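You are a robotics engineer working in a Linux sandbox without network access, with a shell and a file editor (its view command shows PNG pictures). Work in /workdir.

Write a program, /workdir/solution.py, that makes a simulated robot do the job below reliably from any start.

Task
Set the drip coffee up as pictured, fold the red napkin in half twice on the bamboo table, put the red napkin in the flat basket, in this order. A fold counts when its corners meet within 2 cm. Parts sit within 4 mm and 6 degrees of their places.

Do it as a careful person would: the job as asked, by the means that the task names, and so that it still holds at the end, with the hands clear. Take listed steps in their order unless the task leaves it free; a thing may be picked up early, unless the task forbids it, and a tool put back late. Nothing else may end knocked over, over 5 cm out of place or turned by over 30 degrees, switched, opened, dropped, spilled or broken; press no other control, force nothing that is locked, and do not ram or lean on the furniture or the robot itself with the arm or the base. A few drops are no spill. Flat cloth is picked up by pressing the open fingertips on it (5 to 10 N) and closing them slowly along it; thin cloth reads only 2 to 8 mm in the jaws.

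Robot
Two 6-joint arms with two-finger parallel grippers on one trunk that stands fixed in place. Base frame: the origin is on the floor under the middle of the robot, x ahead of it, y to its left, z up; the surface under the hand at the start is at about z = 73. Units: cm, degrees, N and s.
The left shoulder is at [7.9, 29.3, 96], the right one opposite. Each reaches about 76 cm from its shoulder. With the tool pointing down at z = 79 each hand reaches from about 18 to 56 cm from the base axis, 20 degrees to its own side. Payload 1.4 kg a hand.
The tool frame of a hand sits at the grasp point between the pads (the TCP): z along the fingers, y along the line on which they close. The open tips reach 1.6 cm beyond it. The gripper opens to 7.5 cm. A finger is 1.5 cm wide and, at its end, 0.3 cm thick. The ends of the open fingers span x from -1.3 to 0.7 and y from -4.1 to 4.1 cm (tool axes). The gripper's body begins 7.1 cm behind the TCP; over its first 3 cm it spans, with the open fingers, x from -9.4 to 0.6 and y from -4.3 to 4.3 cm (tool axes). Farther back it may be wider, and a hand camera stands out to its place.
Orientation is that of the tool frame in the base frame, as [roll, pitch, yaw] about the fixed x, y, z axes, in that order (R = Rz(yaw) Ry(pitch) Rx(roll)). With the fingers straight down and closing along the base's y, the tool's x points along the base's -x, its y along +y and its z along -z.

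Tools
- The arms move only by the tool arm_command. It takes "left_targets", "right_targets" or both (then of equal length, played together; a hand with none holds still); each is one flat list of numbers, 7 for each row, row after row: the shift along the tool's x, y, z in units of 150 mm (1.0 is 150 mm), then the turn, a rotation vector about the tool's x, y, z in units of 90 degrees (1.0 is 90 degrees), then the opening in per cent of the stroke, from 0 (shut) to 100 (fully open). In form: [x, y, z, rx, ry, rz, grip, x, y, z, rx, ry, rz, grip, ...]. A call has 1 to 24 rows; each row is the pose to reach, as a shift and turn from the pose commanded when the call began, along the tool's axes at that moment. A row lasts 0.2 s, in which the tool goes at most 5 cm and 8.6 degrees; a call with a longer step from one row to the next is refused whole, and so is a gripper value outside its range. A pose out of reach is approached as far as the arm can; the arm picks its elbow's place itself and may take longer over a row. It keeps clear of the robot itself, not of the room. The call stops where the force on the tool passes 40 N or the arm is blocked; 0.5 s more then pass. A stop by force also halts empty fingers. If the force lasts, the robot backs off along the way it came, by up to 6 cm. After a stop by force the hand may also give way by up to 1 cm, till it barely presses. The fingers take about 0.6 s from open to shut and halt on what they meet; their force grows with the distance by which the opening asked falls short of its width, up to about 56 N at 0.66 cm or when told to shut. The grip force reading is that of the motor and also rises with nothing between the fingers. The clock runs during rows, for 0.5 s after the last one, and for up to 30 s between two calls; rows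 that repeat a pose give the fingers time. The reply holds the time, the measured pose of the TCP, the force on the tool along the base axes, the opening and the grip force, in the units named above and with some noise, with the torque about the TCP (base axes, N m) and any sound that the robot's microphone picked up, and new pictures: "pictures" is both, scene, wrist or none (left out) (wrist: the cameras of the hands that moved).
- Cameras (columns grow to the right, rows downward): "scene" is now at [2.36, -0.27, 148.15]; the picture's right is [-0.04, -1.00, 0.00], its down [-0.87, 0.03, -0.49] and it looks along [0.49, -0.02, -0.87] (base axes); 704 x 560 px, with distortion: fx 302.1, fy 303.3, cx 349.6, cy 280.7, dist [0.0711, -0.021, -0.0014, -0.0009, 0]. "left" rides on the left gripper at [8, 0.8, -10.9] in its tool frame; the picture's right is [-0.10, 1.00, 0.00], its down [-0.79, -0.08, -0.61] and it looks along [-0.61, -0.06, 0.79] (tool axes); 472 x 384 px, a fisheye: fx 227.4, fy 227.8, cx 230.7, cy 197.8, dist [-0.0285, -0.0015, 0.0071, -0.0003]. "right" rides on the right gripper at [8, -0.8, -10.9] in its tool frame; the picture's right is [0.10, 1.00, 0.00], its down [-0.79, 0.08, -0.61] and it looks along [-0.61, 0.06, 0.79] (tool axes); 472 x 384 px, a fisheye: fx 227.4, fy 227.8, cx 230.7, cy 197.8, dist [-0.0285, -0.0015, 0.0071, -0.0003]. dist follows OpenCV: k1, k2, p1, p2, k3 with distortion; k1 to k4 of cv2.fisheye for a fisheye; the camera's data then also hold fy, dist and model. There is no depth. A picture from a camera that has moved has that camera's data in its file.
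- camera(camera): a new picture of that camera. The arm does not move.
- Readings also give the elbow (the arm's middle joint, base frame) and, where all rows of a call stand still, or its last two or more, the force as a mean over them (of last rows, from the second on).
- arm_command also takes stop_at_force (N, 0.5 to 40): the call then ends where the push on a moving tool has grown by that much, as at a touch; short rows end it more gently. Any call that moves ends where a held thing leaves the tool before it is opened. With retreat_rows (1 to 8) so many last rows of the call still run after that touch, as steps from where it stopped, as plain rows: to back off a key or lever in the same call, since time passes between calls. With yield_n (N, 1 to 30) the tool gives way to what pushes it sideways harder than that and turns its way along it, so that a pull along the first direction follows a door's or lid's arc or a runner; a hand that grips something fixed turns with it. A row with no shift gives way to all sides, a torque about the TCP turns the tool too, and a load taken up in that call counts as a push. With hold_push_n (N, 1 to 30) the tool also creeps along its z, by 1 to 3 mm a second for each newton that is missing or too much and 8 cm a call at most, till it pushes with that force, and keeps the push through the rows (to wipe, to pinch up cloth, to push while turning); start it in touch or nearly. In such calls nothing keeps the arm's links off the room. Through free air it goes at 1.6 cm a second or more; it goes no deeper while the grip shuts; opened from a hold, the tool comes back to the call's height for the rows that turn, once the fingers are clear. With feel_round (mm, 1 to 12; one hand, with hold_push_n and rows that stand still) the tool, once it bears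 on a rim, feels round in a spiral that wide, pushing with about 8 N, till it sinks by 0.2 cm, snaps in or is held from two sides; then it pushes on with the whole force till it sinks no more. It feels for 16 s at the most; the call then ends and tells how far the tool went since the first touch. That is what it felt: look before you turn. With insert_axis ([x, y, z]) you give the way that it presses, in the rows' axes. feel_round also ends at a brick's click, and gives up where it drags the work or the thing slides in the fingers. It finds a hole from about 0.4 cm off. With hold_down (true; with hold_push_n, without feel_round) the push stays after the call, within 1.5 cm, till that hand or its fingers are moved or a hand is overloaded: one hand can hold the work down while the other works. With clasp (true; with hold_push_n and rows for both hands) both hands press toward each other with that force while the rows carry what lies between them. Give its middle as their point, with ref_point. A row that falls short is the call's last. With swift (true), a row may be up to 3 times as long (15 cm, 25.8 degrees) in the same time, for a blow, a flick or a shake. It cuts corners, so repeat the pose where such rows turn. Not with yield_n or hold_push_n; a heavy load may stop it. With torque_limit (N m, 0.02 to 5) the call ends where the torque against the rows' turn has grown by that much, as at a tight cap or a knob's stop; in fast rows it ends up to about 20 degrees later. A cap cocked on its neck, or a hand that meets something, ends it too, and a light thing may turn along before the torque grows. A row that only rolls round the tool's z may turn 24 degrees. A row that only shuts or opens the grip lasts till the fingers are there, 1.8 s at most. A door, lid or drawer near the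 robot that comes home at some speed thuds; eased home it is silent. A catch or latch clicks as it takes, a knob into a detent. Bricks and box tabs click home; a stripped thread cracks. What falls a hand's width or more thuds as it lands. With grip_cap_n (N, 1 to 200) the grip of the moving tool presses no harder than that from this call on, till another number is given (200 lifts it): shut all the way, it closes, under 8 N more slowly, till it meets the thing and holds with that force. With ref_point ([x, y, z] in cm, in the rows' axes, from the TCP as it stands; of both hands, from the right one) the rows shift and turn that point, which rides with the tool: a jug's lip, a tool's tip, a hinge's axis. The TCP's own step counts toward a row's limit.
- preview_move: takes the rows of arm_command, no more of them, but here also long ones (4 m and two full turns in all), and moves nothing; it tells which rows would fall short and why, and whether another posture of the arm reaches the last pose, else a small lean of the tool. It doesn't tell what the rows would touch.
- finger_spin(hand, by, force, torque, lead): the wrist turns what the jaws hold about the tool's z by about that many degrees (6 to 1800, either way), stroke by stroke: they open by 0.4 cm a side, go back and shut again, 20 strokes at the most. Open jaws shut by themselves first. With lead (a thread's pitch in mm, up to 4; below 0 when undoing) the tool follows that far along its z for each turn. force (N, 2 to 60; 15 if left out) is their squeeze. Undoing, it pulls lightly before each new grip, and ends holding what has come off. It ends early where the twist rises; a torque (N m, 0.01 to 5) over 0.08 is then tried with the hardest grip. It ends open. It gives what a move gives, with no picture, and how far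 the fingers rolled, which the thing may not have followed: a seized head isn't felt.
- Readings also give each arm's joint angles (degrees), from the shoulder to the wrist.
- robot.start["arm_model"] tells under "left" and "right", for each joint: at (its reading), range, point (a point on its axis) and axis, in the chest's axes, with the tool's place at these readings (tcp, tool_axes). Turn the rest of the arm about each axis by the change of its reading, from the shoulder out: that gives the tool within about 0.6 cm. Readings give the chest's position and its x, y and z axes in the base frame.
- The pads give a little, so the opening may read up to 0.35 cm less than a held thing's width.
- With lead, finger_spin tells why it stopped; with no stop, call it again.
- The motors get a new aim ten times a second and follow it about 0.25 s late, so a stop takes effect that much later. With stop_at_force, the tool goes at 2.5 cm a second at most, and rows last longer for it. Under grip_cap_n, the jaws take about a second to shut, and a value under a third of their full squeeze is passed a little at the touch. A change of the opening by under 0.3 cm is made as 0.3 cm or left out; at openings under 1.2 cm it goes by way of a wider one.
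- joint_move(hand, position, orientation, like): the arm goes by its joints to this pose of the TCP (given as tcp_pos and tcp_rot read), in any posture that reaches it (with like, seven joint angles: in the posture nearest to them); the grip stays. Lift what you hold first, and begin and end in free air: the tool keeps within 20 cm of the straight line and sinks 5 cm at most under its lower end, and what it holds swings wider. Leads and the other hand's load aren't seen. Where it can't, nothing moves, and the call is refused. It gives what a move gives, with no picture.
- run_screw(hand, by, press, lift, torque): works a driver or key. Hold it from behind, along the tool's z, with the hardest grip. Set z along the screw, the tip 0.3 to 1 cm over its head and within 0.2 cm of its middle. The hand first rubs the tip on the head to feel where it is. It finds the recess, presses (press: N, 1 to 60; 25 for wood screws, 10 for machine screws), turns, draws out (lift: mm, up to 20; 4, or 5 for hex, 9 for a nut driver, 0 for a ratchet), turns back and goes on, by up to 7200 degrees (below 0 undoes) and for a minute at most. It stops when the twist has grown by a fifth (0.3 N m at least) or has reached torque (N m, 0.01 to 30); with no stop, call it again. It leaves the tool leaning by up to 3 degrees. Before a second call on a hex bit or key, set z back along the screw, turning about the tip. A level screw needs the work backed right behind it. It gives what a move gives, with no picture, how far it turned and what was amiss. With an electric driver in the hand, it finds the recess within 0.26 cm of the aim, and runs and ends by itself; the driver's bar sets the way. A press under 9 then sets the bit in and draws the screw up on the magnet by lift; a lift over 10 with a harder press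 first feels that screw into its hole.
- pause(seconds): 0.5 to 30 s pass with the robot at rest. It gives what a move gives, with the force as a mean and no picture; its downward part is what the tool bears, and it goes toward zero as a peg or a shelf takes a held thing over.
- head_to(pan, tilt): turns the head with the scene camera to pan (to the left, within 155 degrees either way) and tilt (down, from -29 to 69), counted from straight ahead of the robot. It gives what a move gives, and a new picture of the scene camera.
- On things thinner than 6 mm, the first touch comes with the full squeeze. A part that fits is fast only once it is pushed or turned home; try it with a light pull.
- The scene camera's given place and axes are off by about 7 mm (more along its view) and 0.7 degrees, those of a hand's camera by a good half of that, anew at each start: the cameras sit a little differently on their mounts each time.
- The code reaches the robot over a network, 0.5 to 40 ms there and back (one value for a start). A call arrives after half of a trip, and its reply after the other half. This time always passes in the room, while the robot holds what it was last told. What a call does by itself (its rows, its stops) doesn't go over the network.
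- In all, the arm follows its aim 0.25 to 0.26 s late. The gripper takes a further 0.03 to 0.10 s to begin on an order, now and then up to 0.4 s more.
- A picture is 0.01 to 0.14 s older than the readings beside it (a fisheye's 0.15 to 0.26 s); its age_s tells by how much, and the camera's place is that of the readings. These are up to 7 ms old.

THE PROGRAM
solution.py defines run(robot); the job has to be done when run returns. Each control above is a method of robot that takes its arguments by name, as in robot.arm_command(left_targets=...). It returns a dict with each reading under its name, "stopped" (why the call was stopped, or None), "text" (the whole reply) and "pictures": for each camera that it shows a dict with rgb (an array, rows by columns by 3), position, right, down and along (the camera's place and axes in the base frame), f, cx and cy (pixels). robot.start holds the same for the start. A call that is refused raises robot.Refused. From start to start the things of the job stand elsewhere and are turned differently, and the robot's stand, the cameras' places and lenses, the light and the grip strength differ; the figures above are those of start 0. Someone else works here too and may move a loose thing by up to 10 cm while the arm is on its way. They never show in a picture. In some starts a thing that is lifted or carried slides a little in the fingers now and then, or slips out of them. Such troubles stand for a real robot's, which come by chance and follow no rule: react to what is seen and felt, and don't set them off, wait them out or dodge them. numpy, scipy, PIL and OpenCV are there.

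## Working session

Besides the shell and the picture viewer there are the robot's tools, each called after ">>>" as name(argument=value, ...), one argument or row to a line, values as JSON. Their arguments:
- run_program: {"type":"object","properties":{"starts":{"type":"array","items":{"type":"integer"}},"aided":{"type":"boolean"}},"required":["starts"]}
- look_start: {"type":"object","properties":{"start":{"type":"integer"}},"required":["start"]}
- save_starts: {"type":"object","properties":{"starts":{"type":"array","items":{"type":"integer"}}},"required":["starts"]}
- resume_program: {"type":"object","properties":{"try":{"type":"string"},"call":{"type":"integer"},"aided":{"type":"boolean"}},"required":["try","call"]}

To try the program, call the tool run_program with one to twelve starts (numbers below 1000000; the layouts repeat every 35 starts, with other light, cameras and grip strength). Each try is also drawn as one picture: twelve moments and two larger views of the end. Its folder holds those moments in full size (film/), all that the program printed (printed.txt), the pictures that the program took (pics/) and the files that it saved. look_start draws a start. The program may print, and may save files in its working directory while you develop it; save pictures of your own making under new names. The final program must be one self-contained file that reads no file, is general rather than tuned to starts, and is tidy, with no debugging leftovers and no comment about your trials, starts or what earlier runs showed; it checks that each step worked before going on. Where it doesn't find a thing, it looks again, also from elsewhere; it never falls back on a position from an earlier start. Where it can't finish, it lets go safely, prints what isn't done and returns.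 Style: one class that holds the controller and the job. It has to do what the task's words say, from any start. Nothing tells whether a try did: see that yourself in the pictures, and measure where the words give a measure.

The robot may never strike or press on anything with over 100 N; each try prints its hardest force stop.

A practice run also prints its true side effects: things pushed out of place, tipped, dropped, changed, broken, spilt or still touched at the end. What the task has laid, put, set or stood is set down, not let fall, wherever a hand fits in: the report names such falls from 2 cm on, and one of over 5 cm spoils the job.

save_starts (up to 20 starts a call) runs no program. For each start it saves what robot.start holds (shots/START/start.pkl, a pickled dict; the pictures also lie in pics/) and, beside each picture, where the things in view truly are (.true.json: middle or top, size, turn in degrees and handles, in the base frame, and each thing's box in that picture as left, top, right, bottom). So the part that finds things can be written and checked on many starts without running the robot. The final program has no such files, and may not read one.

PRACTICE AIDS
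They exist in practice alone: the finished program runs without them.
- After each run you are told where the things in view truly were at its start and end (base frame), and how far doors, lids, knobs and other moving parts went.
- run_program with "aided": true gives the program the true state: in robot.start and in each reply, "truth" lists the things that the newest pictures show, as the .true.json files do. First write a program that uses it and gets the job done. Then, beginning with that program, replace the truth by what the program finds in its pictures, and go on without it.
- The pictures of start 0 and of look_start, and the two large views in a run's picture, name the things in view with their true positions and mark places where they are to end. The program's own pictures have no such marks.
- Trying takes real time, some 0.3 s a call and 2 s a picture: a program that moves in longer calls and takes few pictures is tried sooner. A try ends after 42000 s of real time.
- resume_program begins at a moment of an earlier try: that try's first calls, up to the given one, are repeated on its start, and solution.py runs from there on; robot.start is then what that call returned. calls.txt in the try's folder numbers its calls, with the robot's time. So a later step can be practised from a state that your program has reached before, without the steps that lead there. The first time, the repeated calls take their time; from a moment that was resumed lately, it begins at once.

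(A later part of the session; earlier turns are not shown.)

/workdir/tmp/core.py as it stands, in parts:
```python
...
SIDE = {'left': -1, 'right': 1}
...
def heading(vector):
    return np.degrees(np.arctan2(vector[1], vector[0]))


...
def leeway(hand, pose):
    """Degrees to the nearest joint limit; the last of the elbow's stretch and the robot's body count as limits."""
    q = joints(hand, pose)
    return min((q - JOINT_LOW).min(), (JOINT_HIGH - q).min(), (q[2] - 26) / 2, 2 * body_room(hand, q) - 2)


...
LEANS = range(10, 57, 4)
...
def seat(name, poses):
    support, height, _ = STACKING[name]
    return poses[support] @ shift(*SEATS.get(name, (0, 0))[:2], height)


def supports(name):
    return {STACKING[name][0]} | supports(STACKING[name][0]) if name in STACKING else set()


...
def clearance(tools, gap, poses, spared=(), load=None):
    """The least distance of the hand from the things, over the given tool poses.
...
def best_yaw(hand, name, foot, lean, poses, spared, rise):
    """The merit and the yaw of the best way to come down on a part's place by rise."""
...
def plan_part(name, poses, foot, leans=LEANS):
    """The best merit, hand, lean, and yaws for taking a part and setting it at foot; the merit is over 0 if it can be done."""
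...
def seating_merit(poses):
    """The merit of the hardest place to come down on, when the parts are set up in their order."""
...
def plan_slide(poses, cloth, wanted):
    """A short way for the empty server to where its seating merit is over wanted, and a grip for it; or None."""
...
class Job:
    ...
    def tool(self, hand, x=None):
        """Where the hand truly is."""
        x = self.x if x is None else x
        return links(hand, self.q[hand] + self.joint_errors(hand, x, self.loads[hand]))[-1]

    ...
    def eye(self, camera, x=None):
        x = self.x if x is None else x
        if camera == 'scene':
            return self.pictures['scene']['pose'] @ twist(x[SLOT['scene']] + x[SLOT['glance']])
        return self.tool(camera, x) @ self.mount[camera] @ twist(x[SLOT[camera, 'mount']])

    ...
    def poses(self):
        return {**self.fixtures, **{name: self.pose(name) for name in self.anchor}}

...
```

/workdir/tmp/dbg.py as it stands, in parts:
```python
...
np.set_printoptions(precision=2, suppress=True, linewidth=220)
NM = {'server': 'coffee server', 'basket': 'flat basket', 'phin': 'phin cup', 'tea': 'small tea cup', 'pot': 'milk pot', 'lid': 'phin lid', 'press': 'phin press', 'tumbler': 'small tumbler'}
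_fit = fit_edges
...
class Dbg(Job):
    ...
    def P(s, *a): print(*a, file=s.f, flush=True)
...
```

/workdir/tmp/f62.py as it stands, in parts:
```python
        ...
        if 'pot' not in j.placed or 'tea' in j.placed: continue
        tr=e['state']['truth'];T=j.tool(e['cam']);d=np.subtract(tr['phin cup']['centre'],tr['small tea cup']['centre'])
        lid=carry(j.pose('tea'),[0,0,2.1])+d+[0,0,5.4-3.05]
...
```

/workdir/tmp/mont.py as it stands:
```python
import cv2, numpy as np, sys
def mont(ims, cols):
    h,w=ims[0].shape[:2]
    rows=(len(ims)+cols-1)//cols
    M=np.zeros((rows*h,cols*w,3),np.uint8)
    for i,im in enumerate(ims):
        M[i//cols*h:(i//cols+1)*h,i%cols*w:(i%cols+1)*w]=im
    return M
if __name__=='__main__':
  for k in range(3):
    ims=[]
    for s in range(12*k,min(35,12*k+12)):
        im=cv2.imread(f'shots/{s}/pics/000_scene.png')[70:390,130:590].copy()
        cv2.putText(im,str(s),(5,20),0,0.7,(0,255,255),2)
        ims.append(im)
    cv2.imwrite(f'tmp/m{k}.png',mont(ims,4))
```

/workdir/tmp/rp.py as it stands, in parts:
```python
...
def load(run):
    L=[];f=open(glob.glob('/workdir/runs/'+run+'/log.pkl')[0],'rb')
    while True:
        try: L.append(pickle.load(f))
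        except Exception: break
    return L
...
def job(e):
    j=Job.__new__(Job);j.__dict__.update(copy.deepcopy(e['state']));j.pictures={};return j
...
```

View /workdir/tmp/a.png

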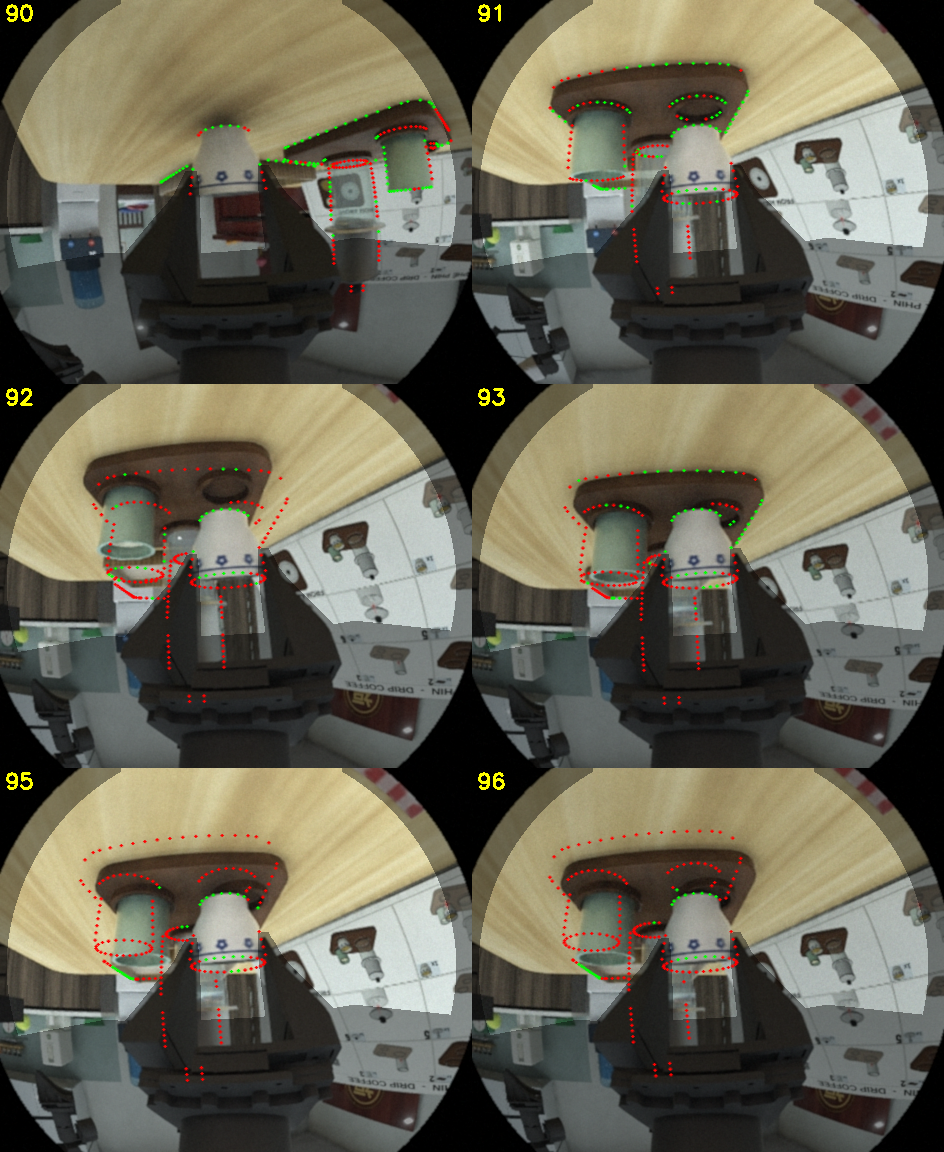

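```bash
cd /workdir/tmp && python3 - <<'E'
from rp import *
L=load('049_start1113')
for i in (88,89,90,91,92,93,94,95):
    e=L[i];j=job(e);t=j.tool('left');P=j.poses()
    print(i,'lean %.1f'%np.degrees(np.arccos(-t[2,2])),'table %.2f'%clearance([t],4.6,{'table':P['table']}),{n:round(clearance([t],4.6,{n:P[n]}),1) for n in('pot','lid','phin','tumbler','card')},'leeway %.1f'%leeway('left',t),j.eye('left')[:3,3])
j=job(L[88]);P=j.poses();print(plan_part('tea',P,seat('tea',P)[:3,3]),seat('tea',P)[:3,3])
for lean in LEANS:
    O={k:v for k,v in P.items() if k!='tea'}
    print(lean,[(h,np.round(best_yaw(h,'tea',seat('tea',P)[:3,3],lean,O,supports('tea'),1.7),1),np.round(best_yaw(h,'tea',P['tea'][:3,3],lean,O,supports('tea'),4),1)) for h in SIDE])
j=job(L[5]);print(seating_merit(j.poses()))
j=job(L[1]);P=j.poses();m=seating_merit(P);print(m)
for w in (m+.6,3.8,4.0,4.2):
    s=plan_slide(P,j.cloth,w);print(w,s and (s[0][-1][:3,3],heading(s[0][-1][:2,0]),seating_merit({**P,'server':s[0][-1]})))
E
```

```text
88 lean 50.0 table 7.48 {'pot': np.float64(9.6), 'lid': np.float64(9.1), 'phin': np.float64(8.8), 'tumbler': np.float64(9.6), 'card': np.float64(24.0)} leeway 31.9 [36.34  0.13 82.84]
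89 lean 49.8 table 2.55 {'pot': np.float64(8.3), 'lid': np.float64(8.7), 'phin': np.float64(8.8), 'tumbler': np.float64(9.6), 'card': np.float64(23.0)} leeway 29.7 [36.07  0.27 77.96]
90 lean 48.3 table 3.52 {'pot': np.float64(8.7), 'lid': np.float64(8.9), 'phin': np.float64(9.1), 'tumbler': np.float64(9.9), 'card': np.float64(23.4)} leeway 30.6 [35.83  0.51 79.29]
91 lean 48.7 table 5.90 {'pot': np.float64(2.2), 'lid': np.float64(3.4), 'phin': np.float64(2.6), 'tumbler': np.float64(3.4), 'card': np.float64(8.3)} leeway 10.2 [57.36 14.47 81.56]
92 lean 39.8 table 4.32 {'pot': np.float64(1.3), 'lid': np.float64(2.9), 'phin': np.float64(2.9), 'tumbler': np.float64(3.9), 'card': np.float64(8.3)} leeway -3.4 [56.85 14.72 82.29]
93 lean 41.0 table 4.71 {'pot': np.float64(1.5), 'lid': np.float64(2.9), 'phin': np.float64(2.8), 'tumbler': np.float64(3.8), 'card': np.float64(8.2)} leeway 0.8 [57.08 14.61 82.34]
94 lean 40.6 table 4.38 {'pot': np.float64(1.5), 'lid': np.float64(2.6), 'phin': np.float64(2.5), 'tumbler': np.float64(3.5), 'card': np.float64(7.9)} leeway -3.1 [57.3  14.39 82.1 ]
95 lean 41.4 table 5.35 {'pot': np.float64(2.0), 'lid': np.float64(2.4), 'phin': np.float64(2.4), 'tumbler': np.float64(3.3), 'card': np.float64(8.1)} leeway -4.8 [57.63 14.2  82.86]
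(np.float64(2.8913057417150503), 'left', 50, np.float64(-45.91503798222263), np.float64(-67.05397542894609)) [62.36  1.22 74.18]
10 [('left', array([-inf,   0.]), array([-inf,   0.])), ('right', array([-inf,   0.]), array([ 4.3, 25.3]))]
14 [('left', array([-inf,   0.]), array([-inf,   0.])), ('right', array([-inf,   0.]), array([ 4.3, 25.3]))]
18 [('left', array([-inf,   0.]), array([-inf,   0.])), ('right', array([-inf,   0.]), array([ 4.3, 25.3]))]
22 [('left', array([-inf,   0.]), array([  3.8, -45.9])), ('right', array([-inf,   0.]), array([ 4.3, 25.3]))]
26 [('left', array([-inf,   0.]), array([  4.3, -45.9])), ('right', array([-inf,   0.]), array([ 4.3, 25.3]))]
30 [('left', array([-inf,   0.]), array([  4.3, -45.9])), ('right', array([-inf,   0.]), array([ 4.3, 25.3]))]
34 [('left', array([-10.5, -27.1]), array([  4.3, -45.9])), ('right', array([-inf,   0.]), array([ 4.3, 25.3]))]
38 [('left', array([ -8.1, -37.1]), array([  4.3, -45.9])), ('right', array([-11.9,  19. ]), array([ 4.3, 25.3]))]
42 [('left', array([  2.2, -37.1]), array([  4.3, -45.9])), ('right', array([-10.2,  -1. ]), array([ 4.3, 25.3]))]
46 [('left', array([  2.7, -67.1]), array([  4.3, -45.9])), ('right', array([-9.5, -1. ]), array([ 4.3, 25.3]))]
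50 [('left', array([  3. , -67.1]), array([  4.3, -45.9])), ('right', array([ -9.1, -11. ]), array([ 4.3, 25.3]))]
54 [('left', array([  3.1, -77.1]), array([  4.1, -45.9])), ('right', array([ -8.3, -11. ]), array([ 4.1, 25.3]))]
3.4553891092952065
3.044643631452173
3.644643631452173 (array([59.78, -3.97, 73.01]), np.float64(107.29299933765155), np.float64(3.6803333565695104))
3.8 None
4.0 None
4.2 None
```

```bash
cd /workdir && cat src/10_geom.py src/30_vision.py src/35_search.py
```

```text
"""Sets up the drip coffee, folds the red napkin twice and lays it in the flat basket.

The arms' readings are off by degrees, so one Kalman filter holds the errors of the arms and the
cameras together with the poses of the things. Each picture updates it by fitting the things' edges.
Units are cm and degrees; a pose is a 4 x 4 matrix.
"""
import contextlib
import itertools

import cv2
import numpy as np
from numpy.linalg import norm
from scipy.optimize import least_squares

TABLE = 73.0
SIDE = {'left': -1, 'right': 1}
JOINT_LOW = np.array([-148, -88, 14, -88, 2, -118])
JOINT_HIGH = np.array([173, 118, 175, 88, 178, 118])
STROKE = 7.5
TIP = 1.6


# ---------------------------------------------------------------- poses and the arm's kinematics

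def turn(axis, angle):
    c, s = np.cos(np.radians(angle)), np.sin(np.radians(angle))
    i, j = (axis + 1) % 3, (axis + 2) % 3
    pose = np.eye(4)
    pose[i, i], pose[i, j], pose[j, i], pose[j, j] = c, -s, s, c
    return pose


def shift(x=0.0, y=0.0, z=0.0):
    pose = np.eye(4)
    pose[:3, 3] = x, y, z
    return pose


def invert(pose):
    back = np.eye(4)
    back[:3, :3] = pose[:3, :3].T
    back[:3, 3] = -pose[:3, 3] @ pose[:3, :3]
    return back


def carry(pose, points):
    return np.asarray(points) @ pose[:3, :3].T + pose[:3, 3]


def twist(vector):
    """The pose for a shift and a rotation vector."""
    pose = shift(*vector[:3])
    pose[:3, :3] = cv2.Rodrigues(np.radians(np.asarray(vector[3:], float)))[0]
    return pose


def untwist(pose):
    axis = np.array([pose[2, 1] - pose[1, 2], pose[0, 2] - pose[2, 0], pose[1, 0] - pose[0, 1]]) / 2
    sine = max(norm(axis), 1e-12)
    angle = np.degrees(np.arctan2(sine, (np.trace(pose) - 2) / 2))
    return np.concatenate([pose[:3, 3], axis * angle / sine])


def blend(start, end, share):
    return start @ twist(untwist(invert(start) @ end) * share)


def heading(vector):
    return np.degrees(np.arctan2(vector[1], vector[0]))


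def tool_pose(point, yaw, lean=0.0):
    """Fingers down, then leaning so that they point toward the heading yaw."""
    return shift(*point) @ turn(2, yaw) @ turn(1, 180 - lean)


FLANGE_TO_TOOL = shift(16.63, 0, -4.4) @ turn(1, 90)


def links(hand, q):
    """The poses of the arm's six joints and of the tool."""
    s = SIDE[hand]
    steps = [shift(6, -30 * s, 96) @ turn(2, s * q[0]), shift(2) @ turn(1, q[1]),
             shift(z=26.4) @ turn(1, q[2] - 90), shift(24.5, 0, 6) @ turn(1, q[3]),
             shift(7.4) @ turn(2, s * (90 - q[4])), turn(0, s * q[5]), FLANGE_TO_TOOL]
    return list(itertools.accumulate(steps, np.matmul))


def joints(hand, pose):
    """The joint angles for a tool pose; out of reach, the elbow is straight."""
    s = SIDE[hand]
    wrist = shift(-6, 30 * s, -96) @ pose @ invert(FLANGE_TO_TOOL)
    swing = heading(wrist[:2, 3])
    wrist = turn(2, -swing) @ wrist
    yaw, pitch = np.degrees(np.arcsin(np.clip(wrist[1, 0], -1, 1))), heading([wrist[0, 0], -wrist[2, 0]])
    roll = heading((turn(2, -yaw) @ turn(1, -pitch) @ wrist)[1:3, 1])
    out, _, up = wrist[:3, 3] - [2, 0, 0] - 7.4 * turn(1, pitch)[:3, 0]
    upper, fore = 26.4, np.hypot(24.5, 6)
    bend = np.arccos(np.clip((out ** 2 + up ** 2 - upper ** 2 - fore ** 2) / (2 * upper * fore), -1, 1))
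    shoulder = heading([up, out]) - heading([upper + fore * np.cos(bend), fore * np.sin(bend)])
    elbow = np.degrees(bend) + heading([24.5, 6])
    return np.array([s * swing, shoulder, elbow, pitch - shoulder - elbow + 90, 90 - s * yaw, s * roll])


# The robot keeps balls of these radii round its wrist, gripper, fingers and camera clear of itself.
GUARD = np.array([6.5, 8.5, 8.8, 7, 4.4])
# An arm's shape as balls: the link that each rides on, its place there and its radius.
ARM_BALLS = np.array([[1, 0, 0, 22, 6.5], [2, 2, 0, 5, 7.5], [2, 11, 0, 6, 5.5], [2, 19, 0, 6, 5.3], [3, 1, 0, 0.5, 5.2],
                      [4, 0, 0, 6, 4.3], [4, 0, 0, 0, 4], [6, -4.4, 0, -15, 3.8], [6, -2, 0, -1.5, 2.2],
                      *([6, x, y, -7.5, 2.8] for x in (-2, -7) for y in (-3.5, 0, 3.5)),
                      [6, 9, 0, -12.4, 2.4], [6, 4, 0, -13, 1.5]])


def room_between(poses):
    """How far the two arms keep apart."""
    on, places, radii = ARM_BALLS[:, 0].astype(int), ARM_BALLS[:, 1:4], ARM_BALLS[:, 4]
    chains = (np.array(links(hand, joints(hand, poses[hand])))[on, :3] for hand in SIDE)
    left, right = (np.einsum('nij,nj->ni', chain[..., :3], places) + chain[..., 3] for chain in chains)
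    return (norm(left[:, None] - right, axis=2) - radii[:, None] - radii).min()


def body_room(hand, q):
    """How far the wrist and the hand keep from the robot's own cross beam and shoulder post."""
    chain = links(hand, q)
    points = np.vstack([chain[3][:3, 3], chain[4][:3, 3], carry(chain[6], [[-4.4, 0, -9], [-2, 0, -3], [7, 0, -11]])])
    beam = norm(np.maximum(abs(points - [0, 0, 83.2]) - [15, 42.5, 0.45], 0), axis=1)
    post = np.hypot(norm(points[:, :2] - [6, -30 * SIDE[hand]], axis=1) - 4, np.maximum(abs(points[:, 2] - 92) - 7, 0))
    return (np.minimum(beam, post) - GUARD).min()


def leeway(hand, pose):
    """Degrees to the nearest joint limit; the last of the elbow's stretch and the robot's body count as limits."""
    q = joints(hand, pose)
    return min((q - JOINT_LOW).min(), (JOINT_HIGH - q).min(), (q[2] - 26) / 2, 2 * body_room(hand, q) - 2)


def joint_loads(hand, q):
    """The torques (N m) of the arm's own weight."""
    chain = links(hand, q)
    spots = [link[:3, 3] for link in chain]
    masses = [(1, 1.5, (spots[1] + spots[2]) / 2), (2, 1.0, (spots[2] + spots[3]) / 2),
              (3, 0.5, (spots[3] + spots[4]) / 2), (5, 0.9, carry(chain[6], [-3, 0, -9]))]
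    s = SIDE[hand]
    loads = []
    for i, (axis, sign) in enumerate([(2, s), (1, 1), (1, 1), (1, 1), (2, -s), (0, s)]):
        lever = sum(kg * (middle - spots[i]) for link, kg, middle in masses if link >= i)
        loads.append(sign * chain[i][:3, axis] @ np.cross(lever, [0, 0, -0.0981]))
    return np.array(loads)


def derive(function, x, used, step=0.01):
    """A function's value and its Jacobian, which is worked out in the used columns only."""
    value = function(x)
    slope = np.zeros((len(value), len(x)))
    for i in used:
        moved = x.copy()
        moved[i] += step
        slope[:, i] = (function(moved) - value) / step
    return value, slope


# ---------------------------------------------------------------- finding edges in a picture

def project(picture, points):
    """The pixels of points given in the camera's frame."""
    x, y, z = np.moveaxis(points, -1, 0)
    k = picture['dist']
    if picture['model'] == 'fisheye':
        r = np.hypot(x, y) + 1e-9
        angle = np.arctan2(r, z)
        a = np.minimum(angle, 1.3) ** 2
        scale = angle * (1 + a * (k[0] + a * (k[1] + a * (k[2] + a * k[3])))) / r
        u, v = x * scale, y * scale
    else:
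        x, y = x / np.maximum(z, 1), y / np.maximum(z, 1)
        a = np.minimum(x * x + y * y, 3)
        scale = 1 + a * (k[0] + a * (k[1] + a * k[4]))
        u = x * scale + 2 * k[2] * x * y + k[3] * (a + 2 * x * x)
        v = y * scale + 2 * k[3] * x * y + k[2] * (a + 2 * y * y)
    return np.stack([u * picture['f'] + picture['cx'], v * picture['fy'] + picture['cy']], -1)


def camera_pose(picture):
    u, _, vt = np.linalg.svd(np.array([picture['right'], picture['down'], picture['along']], float).T)
    pose = shift(*picture['position'])
    pose[:3, :3] = u @ vt
    return pose


def colour_planes(rgb):
    """Brightness, blueness and redness, all free of the exposure. Overexposed wood is restored from its blue."""
    smooth = cv2.GaussianBlur(np.asarray(rgb, np.float32), (0, 0), 0.8)
    burnt = np.clip((smooth[..., :2] - 240) / 10, 0, 1) * np.clip((232 - smooth[..., 2:]) / 12, 0, 1)
    smooth[..., :2] += burnt * np.maximum(smooth[..., 2:] * [1.47, 1.34] - smooth[..., :2], 0)
    grey = smooth.mean(2)
    red, green, blue = np.moveaxis(np.log(smooth + 12), 2, 0)
    light = max(float(np.percentile(grey, 85)), 60.0)
    return np.dstack([grey / light, blue - (red + green) / 2, red - green])


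def sample(image, pixels):
    pixels = np.asarray(pixels, np.float32)
    rows = pixels.reshape(-1, pixels.shape[-2], 2)
    parts = [cv2.remap(image, rows[i:i + 30000], None, cv2.INTER_LINEAR) for i in range(0, len(rows), 30000)]
    return np.concatenate(parts).reshape(pixels.shape[:-1] + image.shape[2:])


def edge_rows(points, along, outward, look):
    """Edge points, one a row: place, tangent, outward direction and look."""
    parts = [np.broadcast_to(part, (len(points), np.shape(part)[-1])) for part in (points, along, outward, look)]
    return np.hstack(parts)


def ring_edges(eye, look, half, radius, height, x=0, y=0, long=0, wide=0):
    count = int(np.clip(14 * radius, 10, 36)) // 4 * 4 if long == 0 else 12
    angles = (np.arange(count) + 0.5) * 2 * np.pi / count
    outward = np.column_stack([np.cos(angles), np.sin(angles), np.zeros(count)])
    points = radius * outward + np.sign(outward) * [long, wide, 0]
    if long:
        run = np.linspace(-1, 1, 13)
        for side in np.array([[1, 0, 0], [0, 1, 0], [-1, 0, 0], [0, -1, 0]]):
            straight = (side + np.outer(run, side[[1, 0, 2]])) * [long, wide, 0] + radius * side
            points, outward = np.vstack([points, straight]), np.vstack([outward, np.tile(side, (len(run), 1))])
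    points = points + [x, y, height]
    sight = (eye - points) / norm(eye - points, axis=1)[:, None]
    facing = (sight * outward).sum(1)
    lowest, highest = SLOPES.get(look, (0.12, 1))
    shows = (facing * half >= 0.25 * (look in (GROOVE, SKYLINE))) & (sight[:, 2] > lowest) & (sight[:, 2] <= highest)
    return edge_rows(points, np.cross([0, 0, 1], outward), outward, look)[shows]


def wall_edges(eye, look, r0, z0, r1, z1):
    slope = (r1 - r0) / (z1 - z0)
    cosine = (r0 + slope * (eye[2] - z0)) / max(norm(eye[:2]), 1e-6)
    if cosine > 0.6:
        return np.zeros((0, 14))
    share = np.linspace(0, 1, int(2 * (z1 - z0)) + 1)[:, None]
    rows = []
    for side in (1, -1):
        outward = turn(2, heading(eye) + side * np.degrees(np.arccos(max(cosine, -1))))[:3, 0]
        bottom, top = r0 * outward + [0, 0, z0], r1 * outward + [0, 0, z1]
        rows.append(edge_rows(bottom + share * (top - bottom), (top - bottom) / (z1 - z0), outward, look))
    return np.vstack(rows)


def hem_edges():
    rows = []
    for start, end, bows in zip(CORNERS, np.roll(CORNERS, -1, 0), BOWS):
        outward = np.cross(end - start, [0, 0, 1]) / norm(end - start)
        line = np.linspace(start, end, len(bows) + 2) + np.outer([0, *bows, 0], outward)
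        rows.append(edge_rows((line[:-1] + line[1:]) / 2, np.diff(line, axis=0), outward, PINK))
    return np.vstack(rows)


def thing_edges(name, eye):
    """The edges of a thing that face an eye, all in the thing's frame."""
    if name == 'napkin':
        return hem_edges()
    return np.vstack([ring_edges(eye, *ring) for ring in RINGS[name]]
                     + [wall_edges(eye, *wall) for wall in WALLS.get(name, [])])


def finger_edges(gap):
    rows = []
    for side, (line, outward) in itertools.product((1, -1), ((FINGER_BACK, 1), (FINGER_FACE, -1))):
        line = (line + [0, gap / 2, 0]) * [1, side, 1]
        steps = np.diff(line, axis=0)
        for share in (0.25, 0.75):
            rows.append(edge_rows(line[:-1] + share * steps, steps, [0, side * outward, 0], DARK))
    return np.vstack(rows)


def behind(points, eye, radius, bottom, top):
    """Whether an upright cylinder at the origin hides the points from the eye."""
    ray = eye - points
    rise = np.where(abs(ray[:, 2]) < 1e-6, 1e-6, ray[:, 2])
    first, last = np.sort([(bottom - points[:, 2]) / rise, (top - points[:, 2]) / rise], axis=0)
    first, last = np.maximum(first, 0), np.minimum(last, 1)
    nearest = np.clip(-(points[:, :2] * ray[:, :2]).sum(1) / ((ray[:, :2] ** 2).sum(1) + 1e-9), first, last)
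    return (last > first) & (norm(points[:, :2] + nearest[:, None] * ray[:, :2], axis=1) < radius)


def unhidden_edges(name, poses, eye):
    """The edges of a thing that no part hides from the eye. The tumbler hides nothing of itself."""
    edges = thing_edges(name, carry(invert(poses[name]), eye))
    if name in SEATS and 'server' in poses:
        points = carry(invert(poses['server']) @ poses[name], edges[:, :3])
        edges = edges[(points[:, 2] > RING_TOP + 0.1) | (norm(points[:, :2] - SEATS[name][:2], axis=1) > 3.2)]
    for other in BODIES.keys() & poses.keys() - {'tumbler'}.intersection([name]):
        there = invert(poses[other])
        points, grow = carry(there @ poses[name], edges[:, :3]), (-0.2 if other == name else 0.25)
        hidden = [behind(points, carry(there, eye), r + grow, z0 - grow, z1 + grow) for r, z0, z1 in BODIES[other]
                  if z1 - z0 + 2 * grow > 0]
        edges = edges[~np.any(hidden + [np.zeros(len(edges), bool)], axis=0)]
    return edges


def hand_mask(picture, tool, gap):
    """Ones where a hand camera sees past its own hand; tool is the hand's pose in the camera's frame."""
    mask = np.zeros(picture['planes'].shape[:2], np.uint8)
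    cv2.circle(mask, (round(picture['cx']), round(picture['cy'])), 228, 1, -1)
    finger = np.vstack([[[0.5, 0, TIP], [0.5, 0.3, TIP]], FINGER_BACK, [[0.6, 2.6, -5.7], [-8, 0.3, -6]],
                        FINGER_FACE[::-1]]) + [0, gap / 2, 0]
    palm = [[0.6, y, -5.3] for y in range(-6, 7)] + [[4, 7, -9], [6, 3, -11], [6, -3, -11], [4, -7, -9]]
    for outline in (finger, finger * [1, -1, 1], palm):
        cv2.fillPoly(mask, [np.round(project(picture, carry(tool, outline))).astype(np.int32)], 0)
    mask[round(picture['cy']) + 75:] = 0
    return cv2.erode(mask, np.ones((7, 7), np.uint8)).astype(np.float32)


def in_picture(picture, pose, edges):
    """The edges' pixels, their outward normals in the picture and their half widths in pixels."""
    points = carry(pose, edges[:, :3])
    pixels = project(picture, points)
    along, outward = (project(picture, points + 0.02 * edges[:, i:i + 3] @ pose[:3, :3].T) - pixels for i in (3, 6))
    normals = along[:, ::-1] * [1, -1] / (norm(along, axis=1)[:, None] + 1e-12)
    normals *= np.where((normals * outward).sum(1) < 0, -1, 1)[:, None]
    least = np.where(edges[:, 9] == RIDGE, 1.8, 1.1)
    return pixels, normals, np.maximum(edges[:, 13] * picture['f'] / norm(points, axis=1), least)


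def strength(picture, edges, pixels, reach):
    """How much the picture looks like the edges at these pixels, when read at reach to both sides."""
    kind, weights = edges[:, 9], edges[:, 10:13].astype(np.float32)
    inner, middle, outer = (sample(picture['planes'], pixels + k * reach) * weights for k in (-1, 0, 1))
    step, ridge = (outer - inner).sum(-1), (2 * middle - inner - outer).sum(-1)
    contrast = norm(outer - inner, axis=-1) - 0.04
    return np.choose(kind.astype(int), [step, ridge, contrast, np.maximum(step, 0.6 * contrast)])


def match(picture, pose, edges, offsets, blur=1.0):
    """How well the edges match, from 0 to 1, for each of many offsets in the camera's frame."""
    _, normals, widths = in_picture(picture, pose, edges)
    pixels = project(picture, (carry(pose, edges[:, :3]) + offsets[:, None]).astype(np.float32))
    value = strength(picture, edges, pixels, normals * np.maximum(widths, blur)[:, None])
    return (np.clip(value / 0.3, -0.5, 1) * sample(picture['clear'], pixels)).mean(1)


def best_offset(picture, pose, edges, spread):
    """The offset of the best match among those that the pose's covariance allows."""
    middle = carry(pose, edges[:, :3].mean(0))
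    lever = np.hstack([pose[:3, :3], pose[:3, :3] @ np.cross(edges[:, :3].mean(0), np.eye(3)) * np.pi / 180])
    spread = lever @ spread @ lever.T + 0.05 ** 2 * np.eye(3)
    optics = derive(lambda point: project(picture, point), middle, range(3))[1]
    flat = optics @ spread @ optics.T
    variances, axes = np.linalg.eigh(flat)
    limits = np.minimum(3.5 * np.sqrt(variances) + 1, 70)
    grid = np.array(list(itertools.product(*(np.arange(-(k // 1.3), k // 1.3 + 1) * 1.3 for k in limits))))
    offsets = grid @ (spread @ optics.T @ np.linalg.solve(flat, axes)).T
    score = match(picture, pose, edges, offsets, 1.5) - 0.008 * (grid ** 2 / (variances + 1)).sum(1)
    return offsets[np.argmax(score)]


def nearest_edges(picture, pose, edges, span):
    """For each edge point: where the picture shows it, its normal and whether it was found."""
    pixels, normals, widths = in_picture(picture, pose, edges)
    steps = np.arange(-span, span + 0.01, 0.5)
    value = strength(picture, edges, pixels + steps[:, None, None] * normals, normals * widths[:, None])
    best = np.clip(np.argmax(value * np.exp(-0.5 * (steps[:, None] / span) ** 2), 0), 1, len(steps) - 2)
    before, peak, after = (value[best + k, np.arange(len(edges))] for k in (-1, 0, 1))
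    offset = 0.5 * (before - after) / np.minimum(before - 2 * peak + after, -1e-6)
    found = (peak > 0.07) & (abs(offset) < 1.5) & (sample(picture['clear'], pixels) > 0.9)
    return pixels + (steps[best] + 0.5 * np.clip(offset, -1.5, 1.5))[:, None] * normals, normals, found


def fit_edges(picture, pose, spread, edges_at):
    """Fits a thing's pose in the camera's frame, from a guess with covariance spread.

    Returns the pose, the share of its edges that were found, and the picture's evidence as a
    matrix and a vector whose difference for a twist of that pose is a standard normal error.
    """
    guess = pose
    pose = shift(*best_offset(picture, pose, edges_at(pose), spread)) @ pose
    for span in (5, 4, 3, 2, 2):
        edges = edges_at(pose)
        if len(edges) < 6:
            return pose, 0.0, None
        pixels, normals, found = nearest_edges(picture, pose, edges, span)
        zoom = picture['f'] / norm(carry(pose, edges[:, :3]), axis=1)
        noise = np.hypot(0.25, np.clip(0.3 * edges[:, 13], 0.025, 0.04) * zoom)
        for _ in range(2):
            miss, slope = derive(
                lambda v: ((project(picture, carry(pose @ twist(v), edges[:, :3])) - pixels) * normals).sum(1),
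                np.zeros(6), range(6))
            weight = found / (1 + (miss / (noise * span * 0.6)) ** 2) / noise / np.sqrt(max(found.sum() / 14, 1))
            matrix, vector = slope * weight[:, None], -miss * weight
            back = untwist(invert(pose) @ guess)
            gain = np.linalg.solve(np.eye(6) + spread @ matrix.T @ matrix, spread @ matrix.T)
            step = back + gain @ (vector - matrix @ back)
            pose, vector, miss = pose @ twist(step), vector - matrix @ step, miss + slope @ step
    basis, matrix = np.linalg.qr(matrix)
    return pose, np.mean(found & (abs(miss) < 2.5 * noise)), (matrix, basis.T @ vector)


def table_tint(picture):
    planes = picture['planes'][picture['clear'] > 0]
    wood = planes[(planes[:, 0] > 0.8) & (planes[:, 1] < -0.15) & (planes[:, 1] > -0.5)]
    return np.median(wood, axis=0) * [0, 1, 1] if len(wood) > 500 else np.array([0, -0.33, 0.12])


def likeness(picture, pose, name, offsets):
    """How well a thing's colours match, from 0 to 1, for each of many offsets in the camera's frame."""
    angles = np.arange(6) * np.pi / 3
    spots = np.array([[r * np.cos(a), r * np.sin(a), *rest] for r, *rest in COLOURS[name] for a in angles])
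    seen = sample(picture['planes'], project(picture, carry(pose, spots[:, :3]) + offsets[:, None]))
    miss = (seen - picture['tint'] - spots[:, 3:]) / [0.17, 0.13 if name == 'tea' else 0.06, 0.04]
    return np.exp(-(miss ** 2).sum(-1) / 4).mean(1)


def search_table(picture, camera, name):
    """Likely poses of a thing that stands anywhere on the table, the best match first."""
    step = 0.4 if name in BODIES else 0.8
    yaws = {'server': range(0, 180, 9), 'basket': range(0, 90, 9)}.get(name, [0])
    tile = np.array(list(itertools.product(np.arange(-6, 6, step), np.arange(-6, 6, step), [0])))
    seen, finds = invert(camera), []
    for x, y in itertools.product(range(24, 80, 12), range(-60, 42, 12)):
        colour = likeness(picture, seen @ shift(x, y, TABLE), name, tile @ seen[:3, :3].T)
        grid, colour = tile[colour > 0.2], colour[colour > 0.2]
        for yaw in yaws if len(grid) else []:
            pose = shift(x, y, TABLE) @ turn(2, yaw)
            edges = unhidden_edges(name, {name: pose}, camera[:3, 3])
            edges = edges if name in BODIES else edges[edges[:, 9] == STEP]
            score = colour * match(picture, seen @ pose, edges, grid @ seen[:3, :3].T, 3.5 * step)
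            for _ in range(2):
                best = np.argmax(score)
                finds.append((score[best], shift(*grid[best]) @ pose))
                score[norm(grid - grid[best], axis=1) < 3] = -1
    poses = []
    for score, pose in sorted(finds, key=lambda find: -find[0])[:200]:
        if score > 0.05 and all(norm(pose[:3, 3] - other[:3, 3]) > 2.5 for other in poses):
            poses.append(pose)
    return poses[:4] + [pose @ turn(2, 180) for pose in poses[:4] if name == 'server']


def find_on_table(picture, camera, name):
    """The search's poses, fitted and scored, the best first."""
    def edges_at(pose):
        return unhidden_edges(name, {name: camera @ pose}, camera[:3, 3])

    finds, none = [], np.zeros((1, 3))
    for pose in search_table(picture, camera, name):
        pose = fit_edges(picture, invert(camera) @ pose, np.diag([0.4, 0.4, 0.05, 0.3, 0.3, 4]) ** 2, edges_at)[0]
        score = match(picture, pose, edges_at(pose), none) * likeness(picture, pose, name, none)
        finds.append((score[0], camera @ pose))
    return sorted(finds, key=lambda find: -find[0])


# The spots of the table at which pictures are read for cloth and for the table's edge.
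PITCH = 0.2
GRID = np.dstack(np.meshgrid(np.arange(12, 85, PITCH), np.arange(-68, 58, PITCH), TABLE + 0.2, indexing='ij'))


def from_above(picture, camera):
    """The picture's planes at the grid's spots, with colours beyond the table's, and where they can be seen."""
    pixels = project(picture, carry(invert(camera), GRID))
    return sample(picture['planes'], pixels) - picture['tint'], sample(picture['clear'], pixels) > 0.9


def cloth_spots(picture, camera):
    """The spots that the largest patch of red and white check covers."""
    planes, clear = from_above(picture, camera)
    light, blue, red = np.moveaxis(planes, 2, 0)
    pink = (blue + 0.7 * red > 0.135) & (light + 1.5 * red > 0.35) & clear
    check = cv2.blur((pink & (red > 0.08)).astype(np.float32), (11, 11)) > 0.2
    mask = pink & (cv2.dilate(check.astype(np.uint8), np.ones((13, 13), np.uint8)) > 0)
    count, labels = cv2.connectedComponents(mask.astype(np.uint8))
    return GRID[labels == 1 + np.argmax(np.bincount(labels[mask] - 1, minlength=1))] if count > 1 else GRID[:0, 0]


def cloth_corners(spots, yaw):
    """The corners of a patch, counter-clockwise from the near left as seen along yaw, and its frame."""
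    (x, y), _, angle = cv2.minAreaRect(spots[:, :2].astype(np.float32))
    frame = shift(x, y, TABLE) @ turn(2, yaw + (angle - yaw + 45) % 90 - 45)
    return spots[np.argmax(carry(invert(frame), spots)[:, :2] @ np.sign(CORNERS[:, :2]).T, axis=0)], frame


def check_steps(picture, camera, frame):
    """The two steps by which the check repeats round a frame, in its axes; None where the pattern isn't clear."""
    xs, ys = np.arange(-2.5, 2.51, 0.15), np.arange(-3.5, 3.51, 0.15)
    pixels = project(picture, carry(invert(camera) @ frame, np.dstack(np.meshgrid(xs, ys, 0, indexing='ij'))))
    window = np.outer(np.hanning(len(xs)), np.hanning(len(ys))) ** 0.7
    weights = window * (sample(picture['clear'], pixels) > 0.9)
    if weights.sum() < 0.9 * window.sum():
        return None
    red = sample(picture['planes'], pixels)[..., 2]
    red -= np.average(red, weights=weights)
    along, across, waves = np.arange(0.38, 0.66, 0.002), np.arange(-0.2, 0.2, 0.004), []
    for in_x, in_y in ((along, across), (across, along)):
        power = abs(np.exp(2j * np.pi * np.outer(in_x, xs)) @ (red * weights) @ np.exp(2j * np.pi * np.outer(ys, in_y))) ** 2
        if 2 * power.max() < 0.33 * weights.sum() * (weights * red ** 2).sum():
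            return None
        i, j = np.unravel_index(power.argmax(), power.shape)
        waves.append([in_x[i], in_y[j]])
    return np.linalg.inv(waves).T


def table_edge(picture, camera, y):
    """How far ahead the table begins near y."""
    light = np.median(from_above(picture, camera)[0][:, abs(GRID[0, :, 1] - y) < 22, 0], axis=1)[:150]
    return GRID[3 + np.argmax((light[6:] - light[:-6]) * light[6:] ** 2), 0, 0]
```

```bash
cd /workdir && cat tmp/mock.py; cat tmp/ed.py
```

```text
# kinematic dry run of the napkin steps on layouts: worst joint leeway, hand-hand room, clearance
import sys,traceback
from plan2 import *
import core,re
src=open('/workdir/tmp/x2.py').read();V=eval(re.search(r'^V=(.*)$',src,re.M)[1]);core.V=V
def rpy(T):
    R=T[:3,:3];return [np.degrees(np.arctan2(R[2,1],R[2,2])),np.degrees(-np.arcsin(R[2,0])),np.degrees(np.arctan2(R[1,0],R[0,0]))]
class Fake:
    Refused=KeyError
    def __init__(s,P):
        s.P=P;s.T={h:tool_pose([22,-41*SIDE[h],100],-20*SIDE[h]) for h in SIDE};s.g={h:7.5 for h in SIDE};s.t=0;s.w={};s.start=s.rep();s.n=0
    def rep(s):
        r={'stopped':None,'text':'','clock':s.t,'pictures':{h:dict(position=[0,0,0],right=[1,0,0],down=[0,1,0],along=[0,0,1]) for h in (*SIDE,'scene')}}
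        for h in SIDE: r.update({h+'_tcp_pos':s.T[h][:3,3],h+'_tcp_rot':rpy(s.T[h]),h+'_finger_gap':max(s.g[h],.2),h+'_joint angles':[0]*7,h+'_finger_force':40,h+'_force':[0,0,0],h+'_moment':[0,0,0]})
        return r
    def arm_command(s,left_targets=None,right_targets=None,**o):
        R={h:np.reshape(t,(-1,7)) for h,t in (('left',left_targets),('right',right_targets)) if t};T0=dict(s.T);s.n+=1
        w='>'.join(f.name for f in traceback.extract_stack() if f.name in Job.__dict__ and f.name not in('play','glide','go'))
        for i in range(len(next(iter(R.values())))):
            s.t+=.2
            for h,r in R.items():
                T=T0[h]@twist(r[i,:6]*np.repeat([15,90],3));d=untwist(invert(s.T[h])@T)
                if 'hold_push_n' not in o: assert norm(d[:3])<5 and norm(d[3:])<8.6,(w,d)
                if 'hold_push_n' in o: T=T@shift(z=max(carry(T,TIPS)[2]-73.1,0)/-T[2,2])
                s.T[h]=T;s.g[h]=r[i,6]*.075
                if V.get('vv') and h=='right' and 'second_fold>re' in w: print(w,carry(T,TIPS),np.array(rpy(T)),'%.1f %.1f'%(clearance([T],s.g[h],s.P,('table','basket')),room_between(s.T)),min(s.P,key=lambda n:clearance([T],s.g[h],{n:s.P[n]})))
                m=s.w.setdefault(w.split('>')[0],{})
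                for k,v in ((h[0]+'lee',leeway(h,T)),(h[0]+'clr',clearance([T],s.g[h],s.P,('table','basket'))),('room',room_between(s.T))):
                    if v<m.get(k,(99,))[0]: m[k]=(v,w.split('>',1)[-1])
        return s.rep()
    def joint_move(s,**k): return s.rep()
    def head_to(s,**k): return s.rep()
class M(Job):
    def P(s,*a): pass
    def observe(s,*a): return set(FOUND)
    def spot_corner(s,h,f,*a): return np.zeros(3)
    spot_side=spot_corner
    def lever(s,*a): return 0
    left_behind=lever
    def find_napkin(s):
        s.survey();s.k=getattr(s,'k',-1)+1
        if s.k in(1,2) :
            F=s.last[0];B=carry(F,[7,15,0])[0]-max(V['far'],s.edge+18)
            C=carry(F,[[0,15,0],[0,-15,0],[15,-15,0],[15,15,0]] if s.k==1 else [[0,15-B,0],[0,-B,0],[15,-B,0],[15,15-B,0]])
            s.corners=cloth_corners(C,s.yaw)[0]
        s.cloth=s.corners
        return np.array([15,15])
    def swivel(s,a,b):
        Job.swivel(s,a,b);s.corners=carry(b@invert(a),s.corners);s.yaw=heading(b[:2,0]);s.note_+=' sw%s'%b[:2,3]
    def share_in_basket(s): s.find_napkin();s.q_=getattr(s,'q_',-1)+1;return s.q_
    def gauge(s,*a): return True
    def overshoot(s,*a): return 0
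    def draw_back(s,f,w,r):
        Job.draw_back(s,f,w,r)
        if w: s.last=strip_site(s.poses(),s.edge,s.corners[:,1].max()),0
    def fit_open_napkin(s): s.put('napkin',flat_frame(s.corners.mean(0),0),[0]*6)
    def say(s,t,hands): s.note_=getattr(s,'note_','')+' '+t+str([s.tilts[h].round() for h in hands]).replace(' ','').replace('.','')
    def track(s,f,d,side,*a):
        if side<0: s.say('a',SIDE)
        Job.track(s,f,d,side,*a)
    def pressed(s,f,*a): s.say('p',f);s.at=carry(s.tool(list(f)[0]),TIPS)
    def touch(s,aims,*a): Job.touch(s,aims,*a);s.say('t',aims)
    def open_toward(s,hands,*a):
        s.say('',hands);Job.open_toward(s,hands,*a)
        if s.k>=2: s.corners=s.corners+(carry(s.tool(list(hands)[0]),TIPS)-s.at)*[1,1,0]
def dry(k,steps=None,v=False):
    P,C,edge=world(k);f=Fake(P);j=M(f);j.x[:]=0;j.missed=set();j.corners=C;j.edge=edge
    for n in FOUND: j.put(n,P[n],[0]*6)
    j.fixtures['card']=P['card'];out=''
    for st in steps or ('first_fold','second_fold','stow')[:2+V['stow']]:
        try: j.find_napkin();getattr(j,st)()
        except Exception: traceback.print_exc();break
        st=st;out+=' | '+st[:5]+' '+' '.join('%s %.1f %s'%(k,*x) for k,x in f.w.get(st,{}).items() if x[0]<(2 if 'lee' in k else .3))
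        if v and st[0]=='f': out+=' at %s th%.0f'%(j.last[0][:2,3],heading(j.last[0][:2,1]))
    print(k,'t%.0f n%d'%(f.t,f.n),out,j.note_.replace('array','').replace('(','').replace(')',''),flush=True)
if __name__=='__main__':
    for a in sys.argv[1:]:
        if '=' in a: exec('V[%r]=%s'%tuple(a.split('=',1)))
        elif a.endswith('.py'): exec(open(a).read())
        else: dry(int(a),v=True)
import os
def sub(f,a,b,n=1):
    f=os.path.join('/workdir',f);s=open(f).read();assert a in s,(f,a);assert n==0 or s.count(a)==n,(f,a,s.count(a));open(f,'w').write(s.replace(a,b))
```

```bash
cd /workdir && ls runs/048_start1070 | head -20; tail -c 1200 runs/048_start1070/printed.txt; echo; tail -c 800 runs/048_start1058/printed.txt; cd tmp; python3 - <<'E'
from rp import *
for k,n in (('048_start1070','milk pot'),('048_start1058','small tumbler'),('048_start1063','milk pot'),('048_start1083','phin cup'),('049_start1092','phin cup')):
    L=load(k);last=None
    for e in L:
        t=e['state']['truth'].get(n)
        if t and (last is None or norm(np.subtract(t['centre'],last))>1): last=t['centre'];print(k[4:],e['i'],e['where'][-30:],{a:b for a,b in t.items() if a not in('box','name','size')})
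E
```

```text
calls.txt
coffee.pkl
film
film.png
log.pkl
out.txt
pics
printed.txt
solution.py

start1070 0 begin>find_napkin>survey {'centre': [30.0, -16.5, 75.3], 'yaw': 66.0, 'tilt': 0, 'foot_top_z': [73.0, 77.6]}
start1070 67 take {'centre': [29.6, -16.6, 77.0], 'yaw': 66.0, 'tilt': 0, 'foot_top_z': [74.7, 79.3]}
start1070 68 survey {'centre': [33.5, -15.6, 75.1], 'yaw': 102.0, 'tilt': 89, 'foot_top_z': [72.1, 78.0]}
start1070 212 draw_into_basket>lead {'centre': [34.4, -20.2, 75.0], 'yaw': -94.0, 'tilt': 89, 'foot_top_z': [72.7, 77.4]}
start1058 0 begin>find_napkin>survey {'centre': [37.6, -4.3, 76.9], 'yaw': -104.0, 'tilt': 0, 'foot_top_z': [73.0, 80.8]}
start1058 4 take {'centre': [37.4, -4.7, 78.3], 'yaw': -103.0, 'tilt': 1, 'foot_top_z': [74.3, 82.3]}
start1058 5 survey {'centre': [47.9, -2.8, 75.6], 'yaw': -63.0, 'tilt': 87, 'foot_top_z': [71.5, 79.8]}
start1058 64 set_down>let_go>fingers {'centre': [45.8, 0.8, 75.6], 'yaw': 125.0, 'tilt': 87, 'foot_top_z': [71.5, 79.8]}
start1058 210 first_fold>lead {'centre': [49.1, -4.4, 75.6], 'yaw': -61.0, 'tilt': 87, 'foot_top_z': [72.5, 78.8]}
start1063 0 begin>find_napkin>survey {'centre': [35.6, -14.9, 75.3], 'yaw': -109.0, 'tilt': 0, 'foot_top_z': [73.0, 77.6]}
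start1063 64 take {'centre': [35.1, -15.1, 76.9], 'yaw': -109.0, 'tilt': 1, 'foot_top_z': [74.6, 79.3]}
start1063 65 survey {'centre': [34.7, -15.3, 75.3], 'yaw': -107.0, 'tilt': 0, 'foot_top_z': [73.0, 77.6]}
start1063 69 take {'centre': [34.0, -15.5, 76.7], 'yaw': -107.0, 'tilt': 1, 'foot_top_z': [74.3, 79.0]}
start1063 70 set_down>travel {'centre': [61.5, -9.7, 78.7], 'yaw': -84.0, 'tilt': 1, 'foot_top_z': [76.4, 81.1]}
start1063 71 set_down>nudge {'centre': [61.8, -9.2, 77.8], 'yaw': -84.0, 'tilt': 1, 'foot_top_z': [75.4, 80.1]}
start1063 76 set_down>nudge {'centre': [61.8, -9.2, 76.7], 'yaw': -83.0, 'tilt': 2, 'foot_top_z': [74.3, 79.1]}
start1083 0 begin>find_napkin>survey {'centre': [33.0, -22.6, 76.0], 'yaw': -89.0, 'tilt': 0, 'foot_top_z': [73.0, 79.1]}
start1083 15 take {'centre': [32.7, -22.6, 77.8], 'yaw': -89.0, 'tilt': 1, 'foot_top_z': [74.7, 80.9]}
start1083 16 survey {'centre': [30.7, -25.8, 76.1], 'yaw': -94.0, 'tilt': 0, 'foot_top_z': [73.0, 79.1]}
start1083 20 take {'centre': [30.4, -25.7, 77.8], 'yaw': -94.0, 'tilt': 1, 'foot_top_z': [74.7, 80.9]}
start1083 21 set_down>travel {'centre': [60.6, -18.5, 87.1], 'yaw': -152.0, 'tilt': 1, 'foot_top_z': [84.0, 90.2]}
start1083 23 set_down>nudge {'centre': [60.8, -18.0, 85.8], 'yaw': -152.0, 'tilt': 1, 'foot_top_z': [82.7, 88.9]}
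start1083 28 set_down>nudge {'centre': [60.8, -18.0, 84.5], 'yaw': -152.0, 'tilt': 0, 'foot_top_z': [81.4, 87.6]}
start1092 0 begin>find_napkin>survey {'centre': [28.8, -23.8, 76.0], 'yaw': -84.0, 'tilt': 0, 'foot_top_z': [73.0, 79.1]}
start1092 27 take {'centre': [28.6, -23.8, 77.9], 'yaw': -85.0, 'tilt': 0, 'foot_top_z': [74.8, 81.0]}
start1092 28 survey {'centre': [28.9, -24.8, 76.1], 'yaw': -91.0, 'tilt': 0, 'foot_top_z': [73.0, 79.1]}
start1092 31 take {'centre': [28.8, -24.9, 77.8], 'yaw': -91.0, 'tilt': 1, 'foot_top_z': [74.7, 80.9]}
start1092 32 set_down>travel {'centre': [50.6, -20.5, 87.1], 'yaw': -142.0, 'tilt': 1, 'foot_top_z': [84.0, 90.2]}
start1092 34 set_down>nudge {'centre': [50.8, -21.1, 85.5], 'yaw': -143.0, 'tilt': 1, 'foot_top_z': [82.4, 88.6]}
start1092 43 set_down>nudge {'centre': [50.6, -20.9, 84.5], 'yaw': -142.0, 'tilt': 0, 'foot_top_z': [81.4, 87.5]}
```

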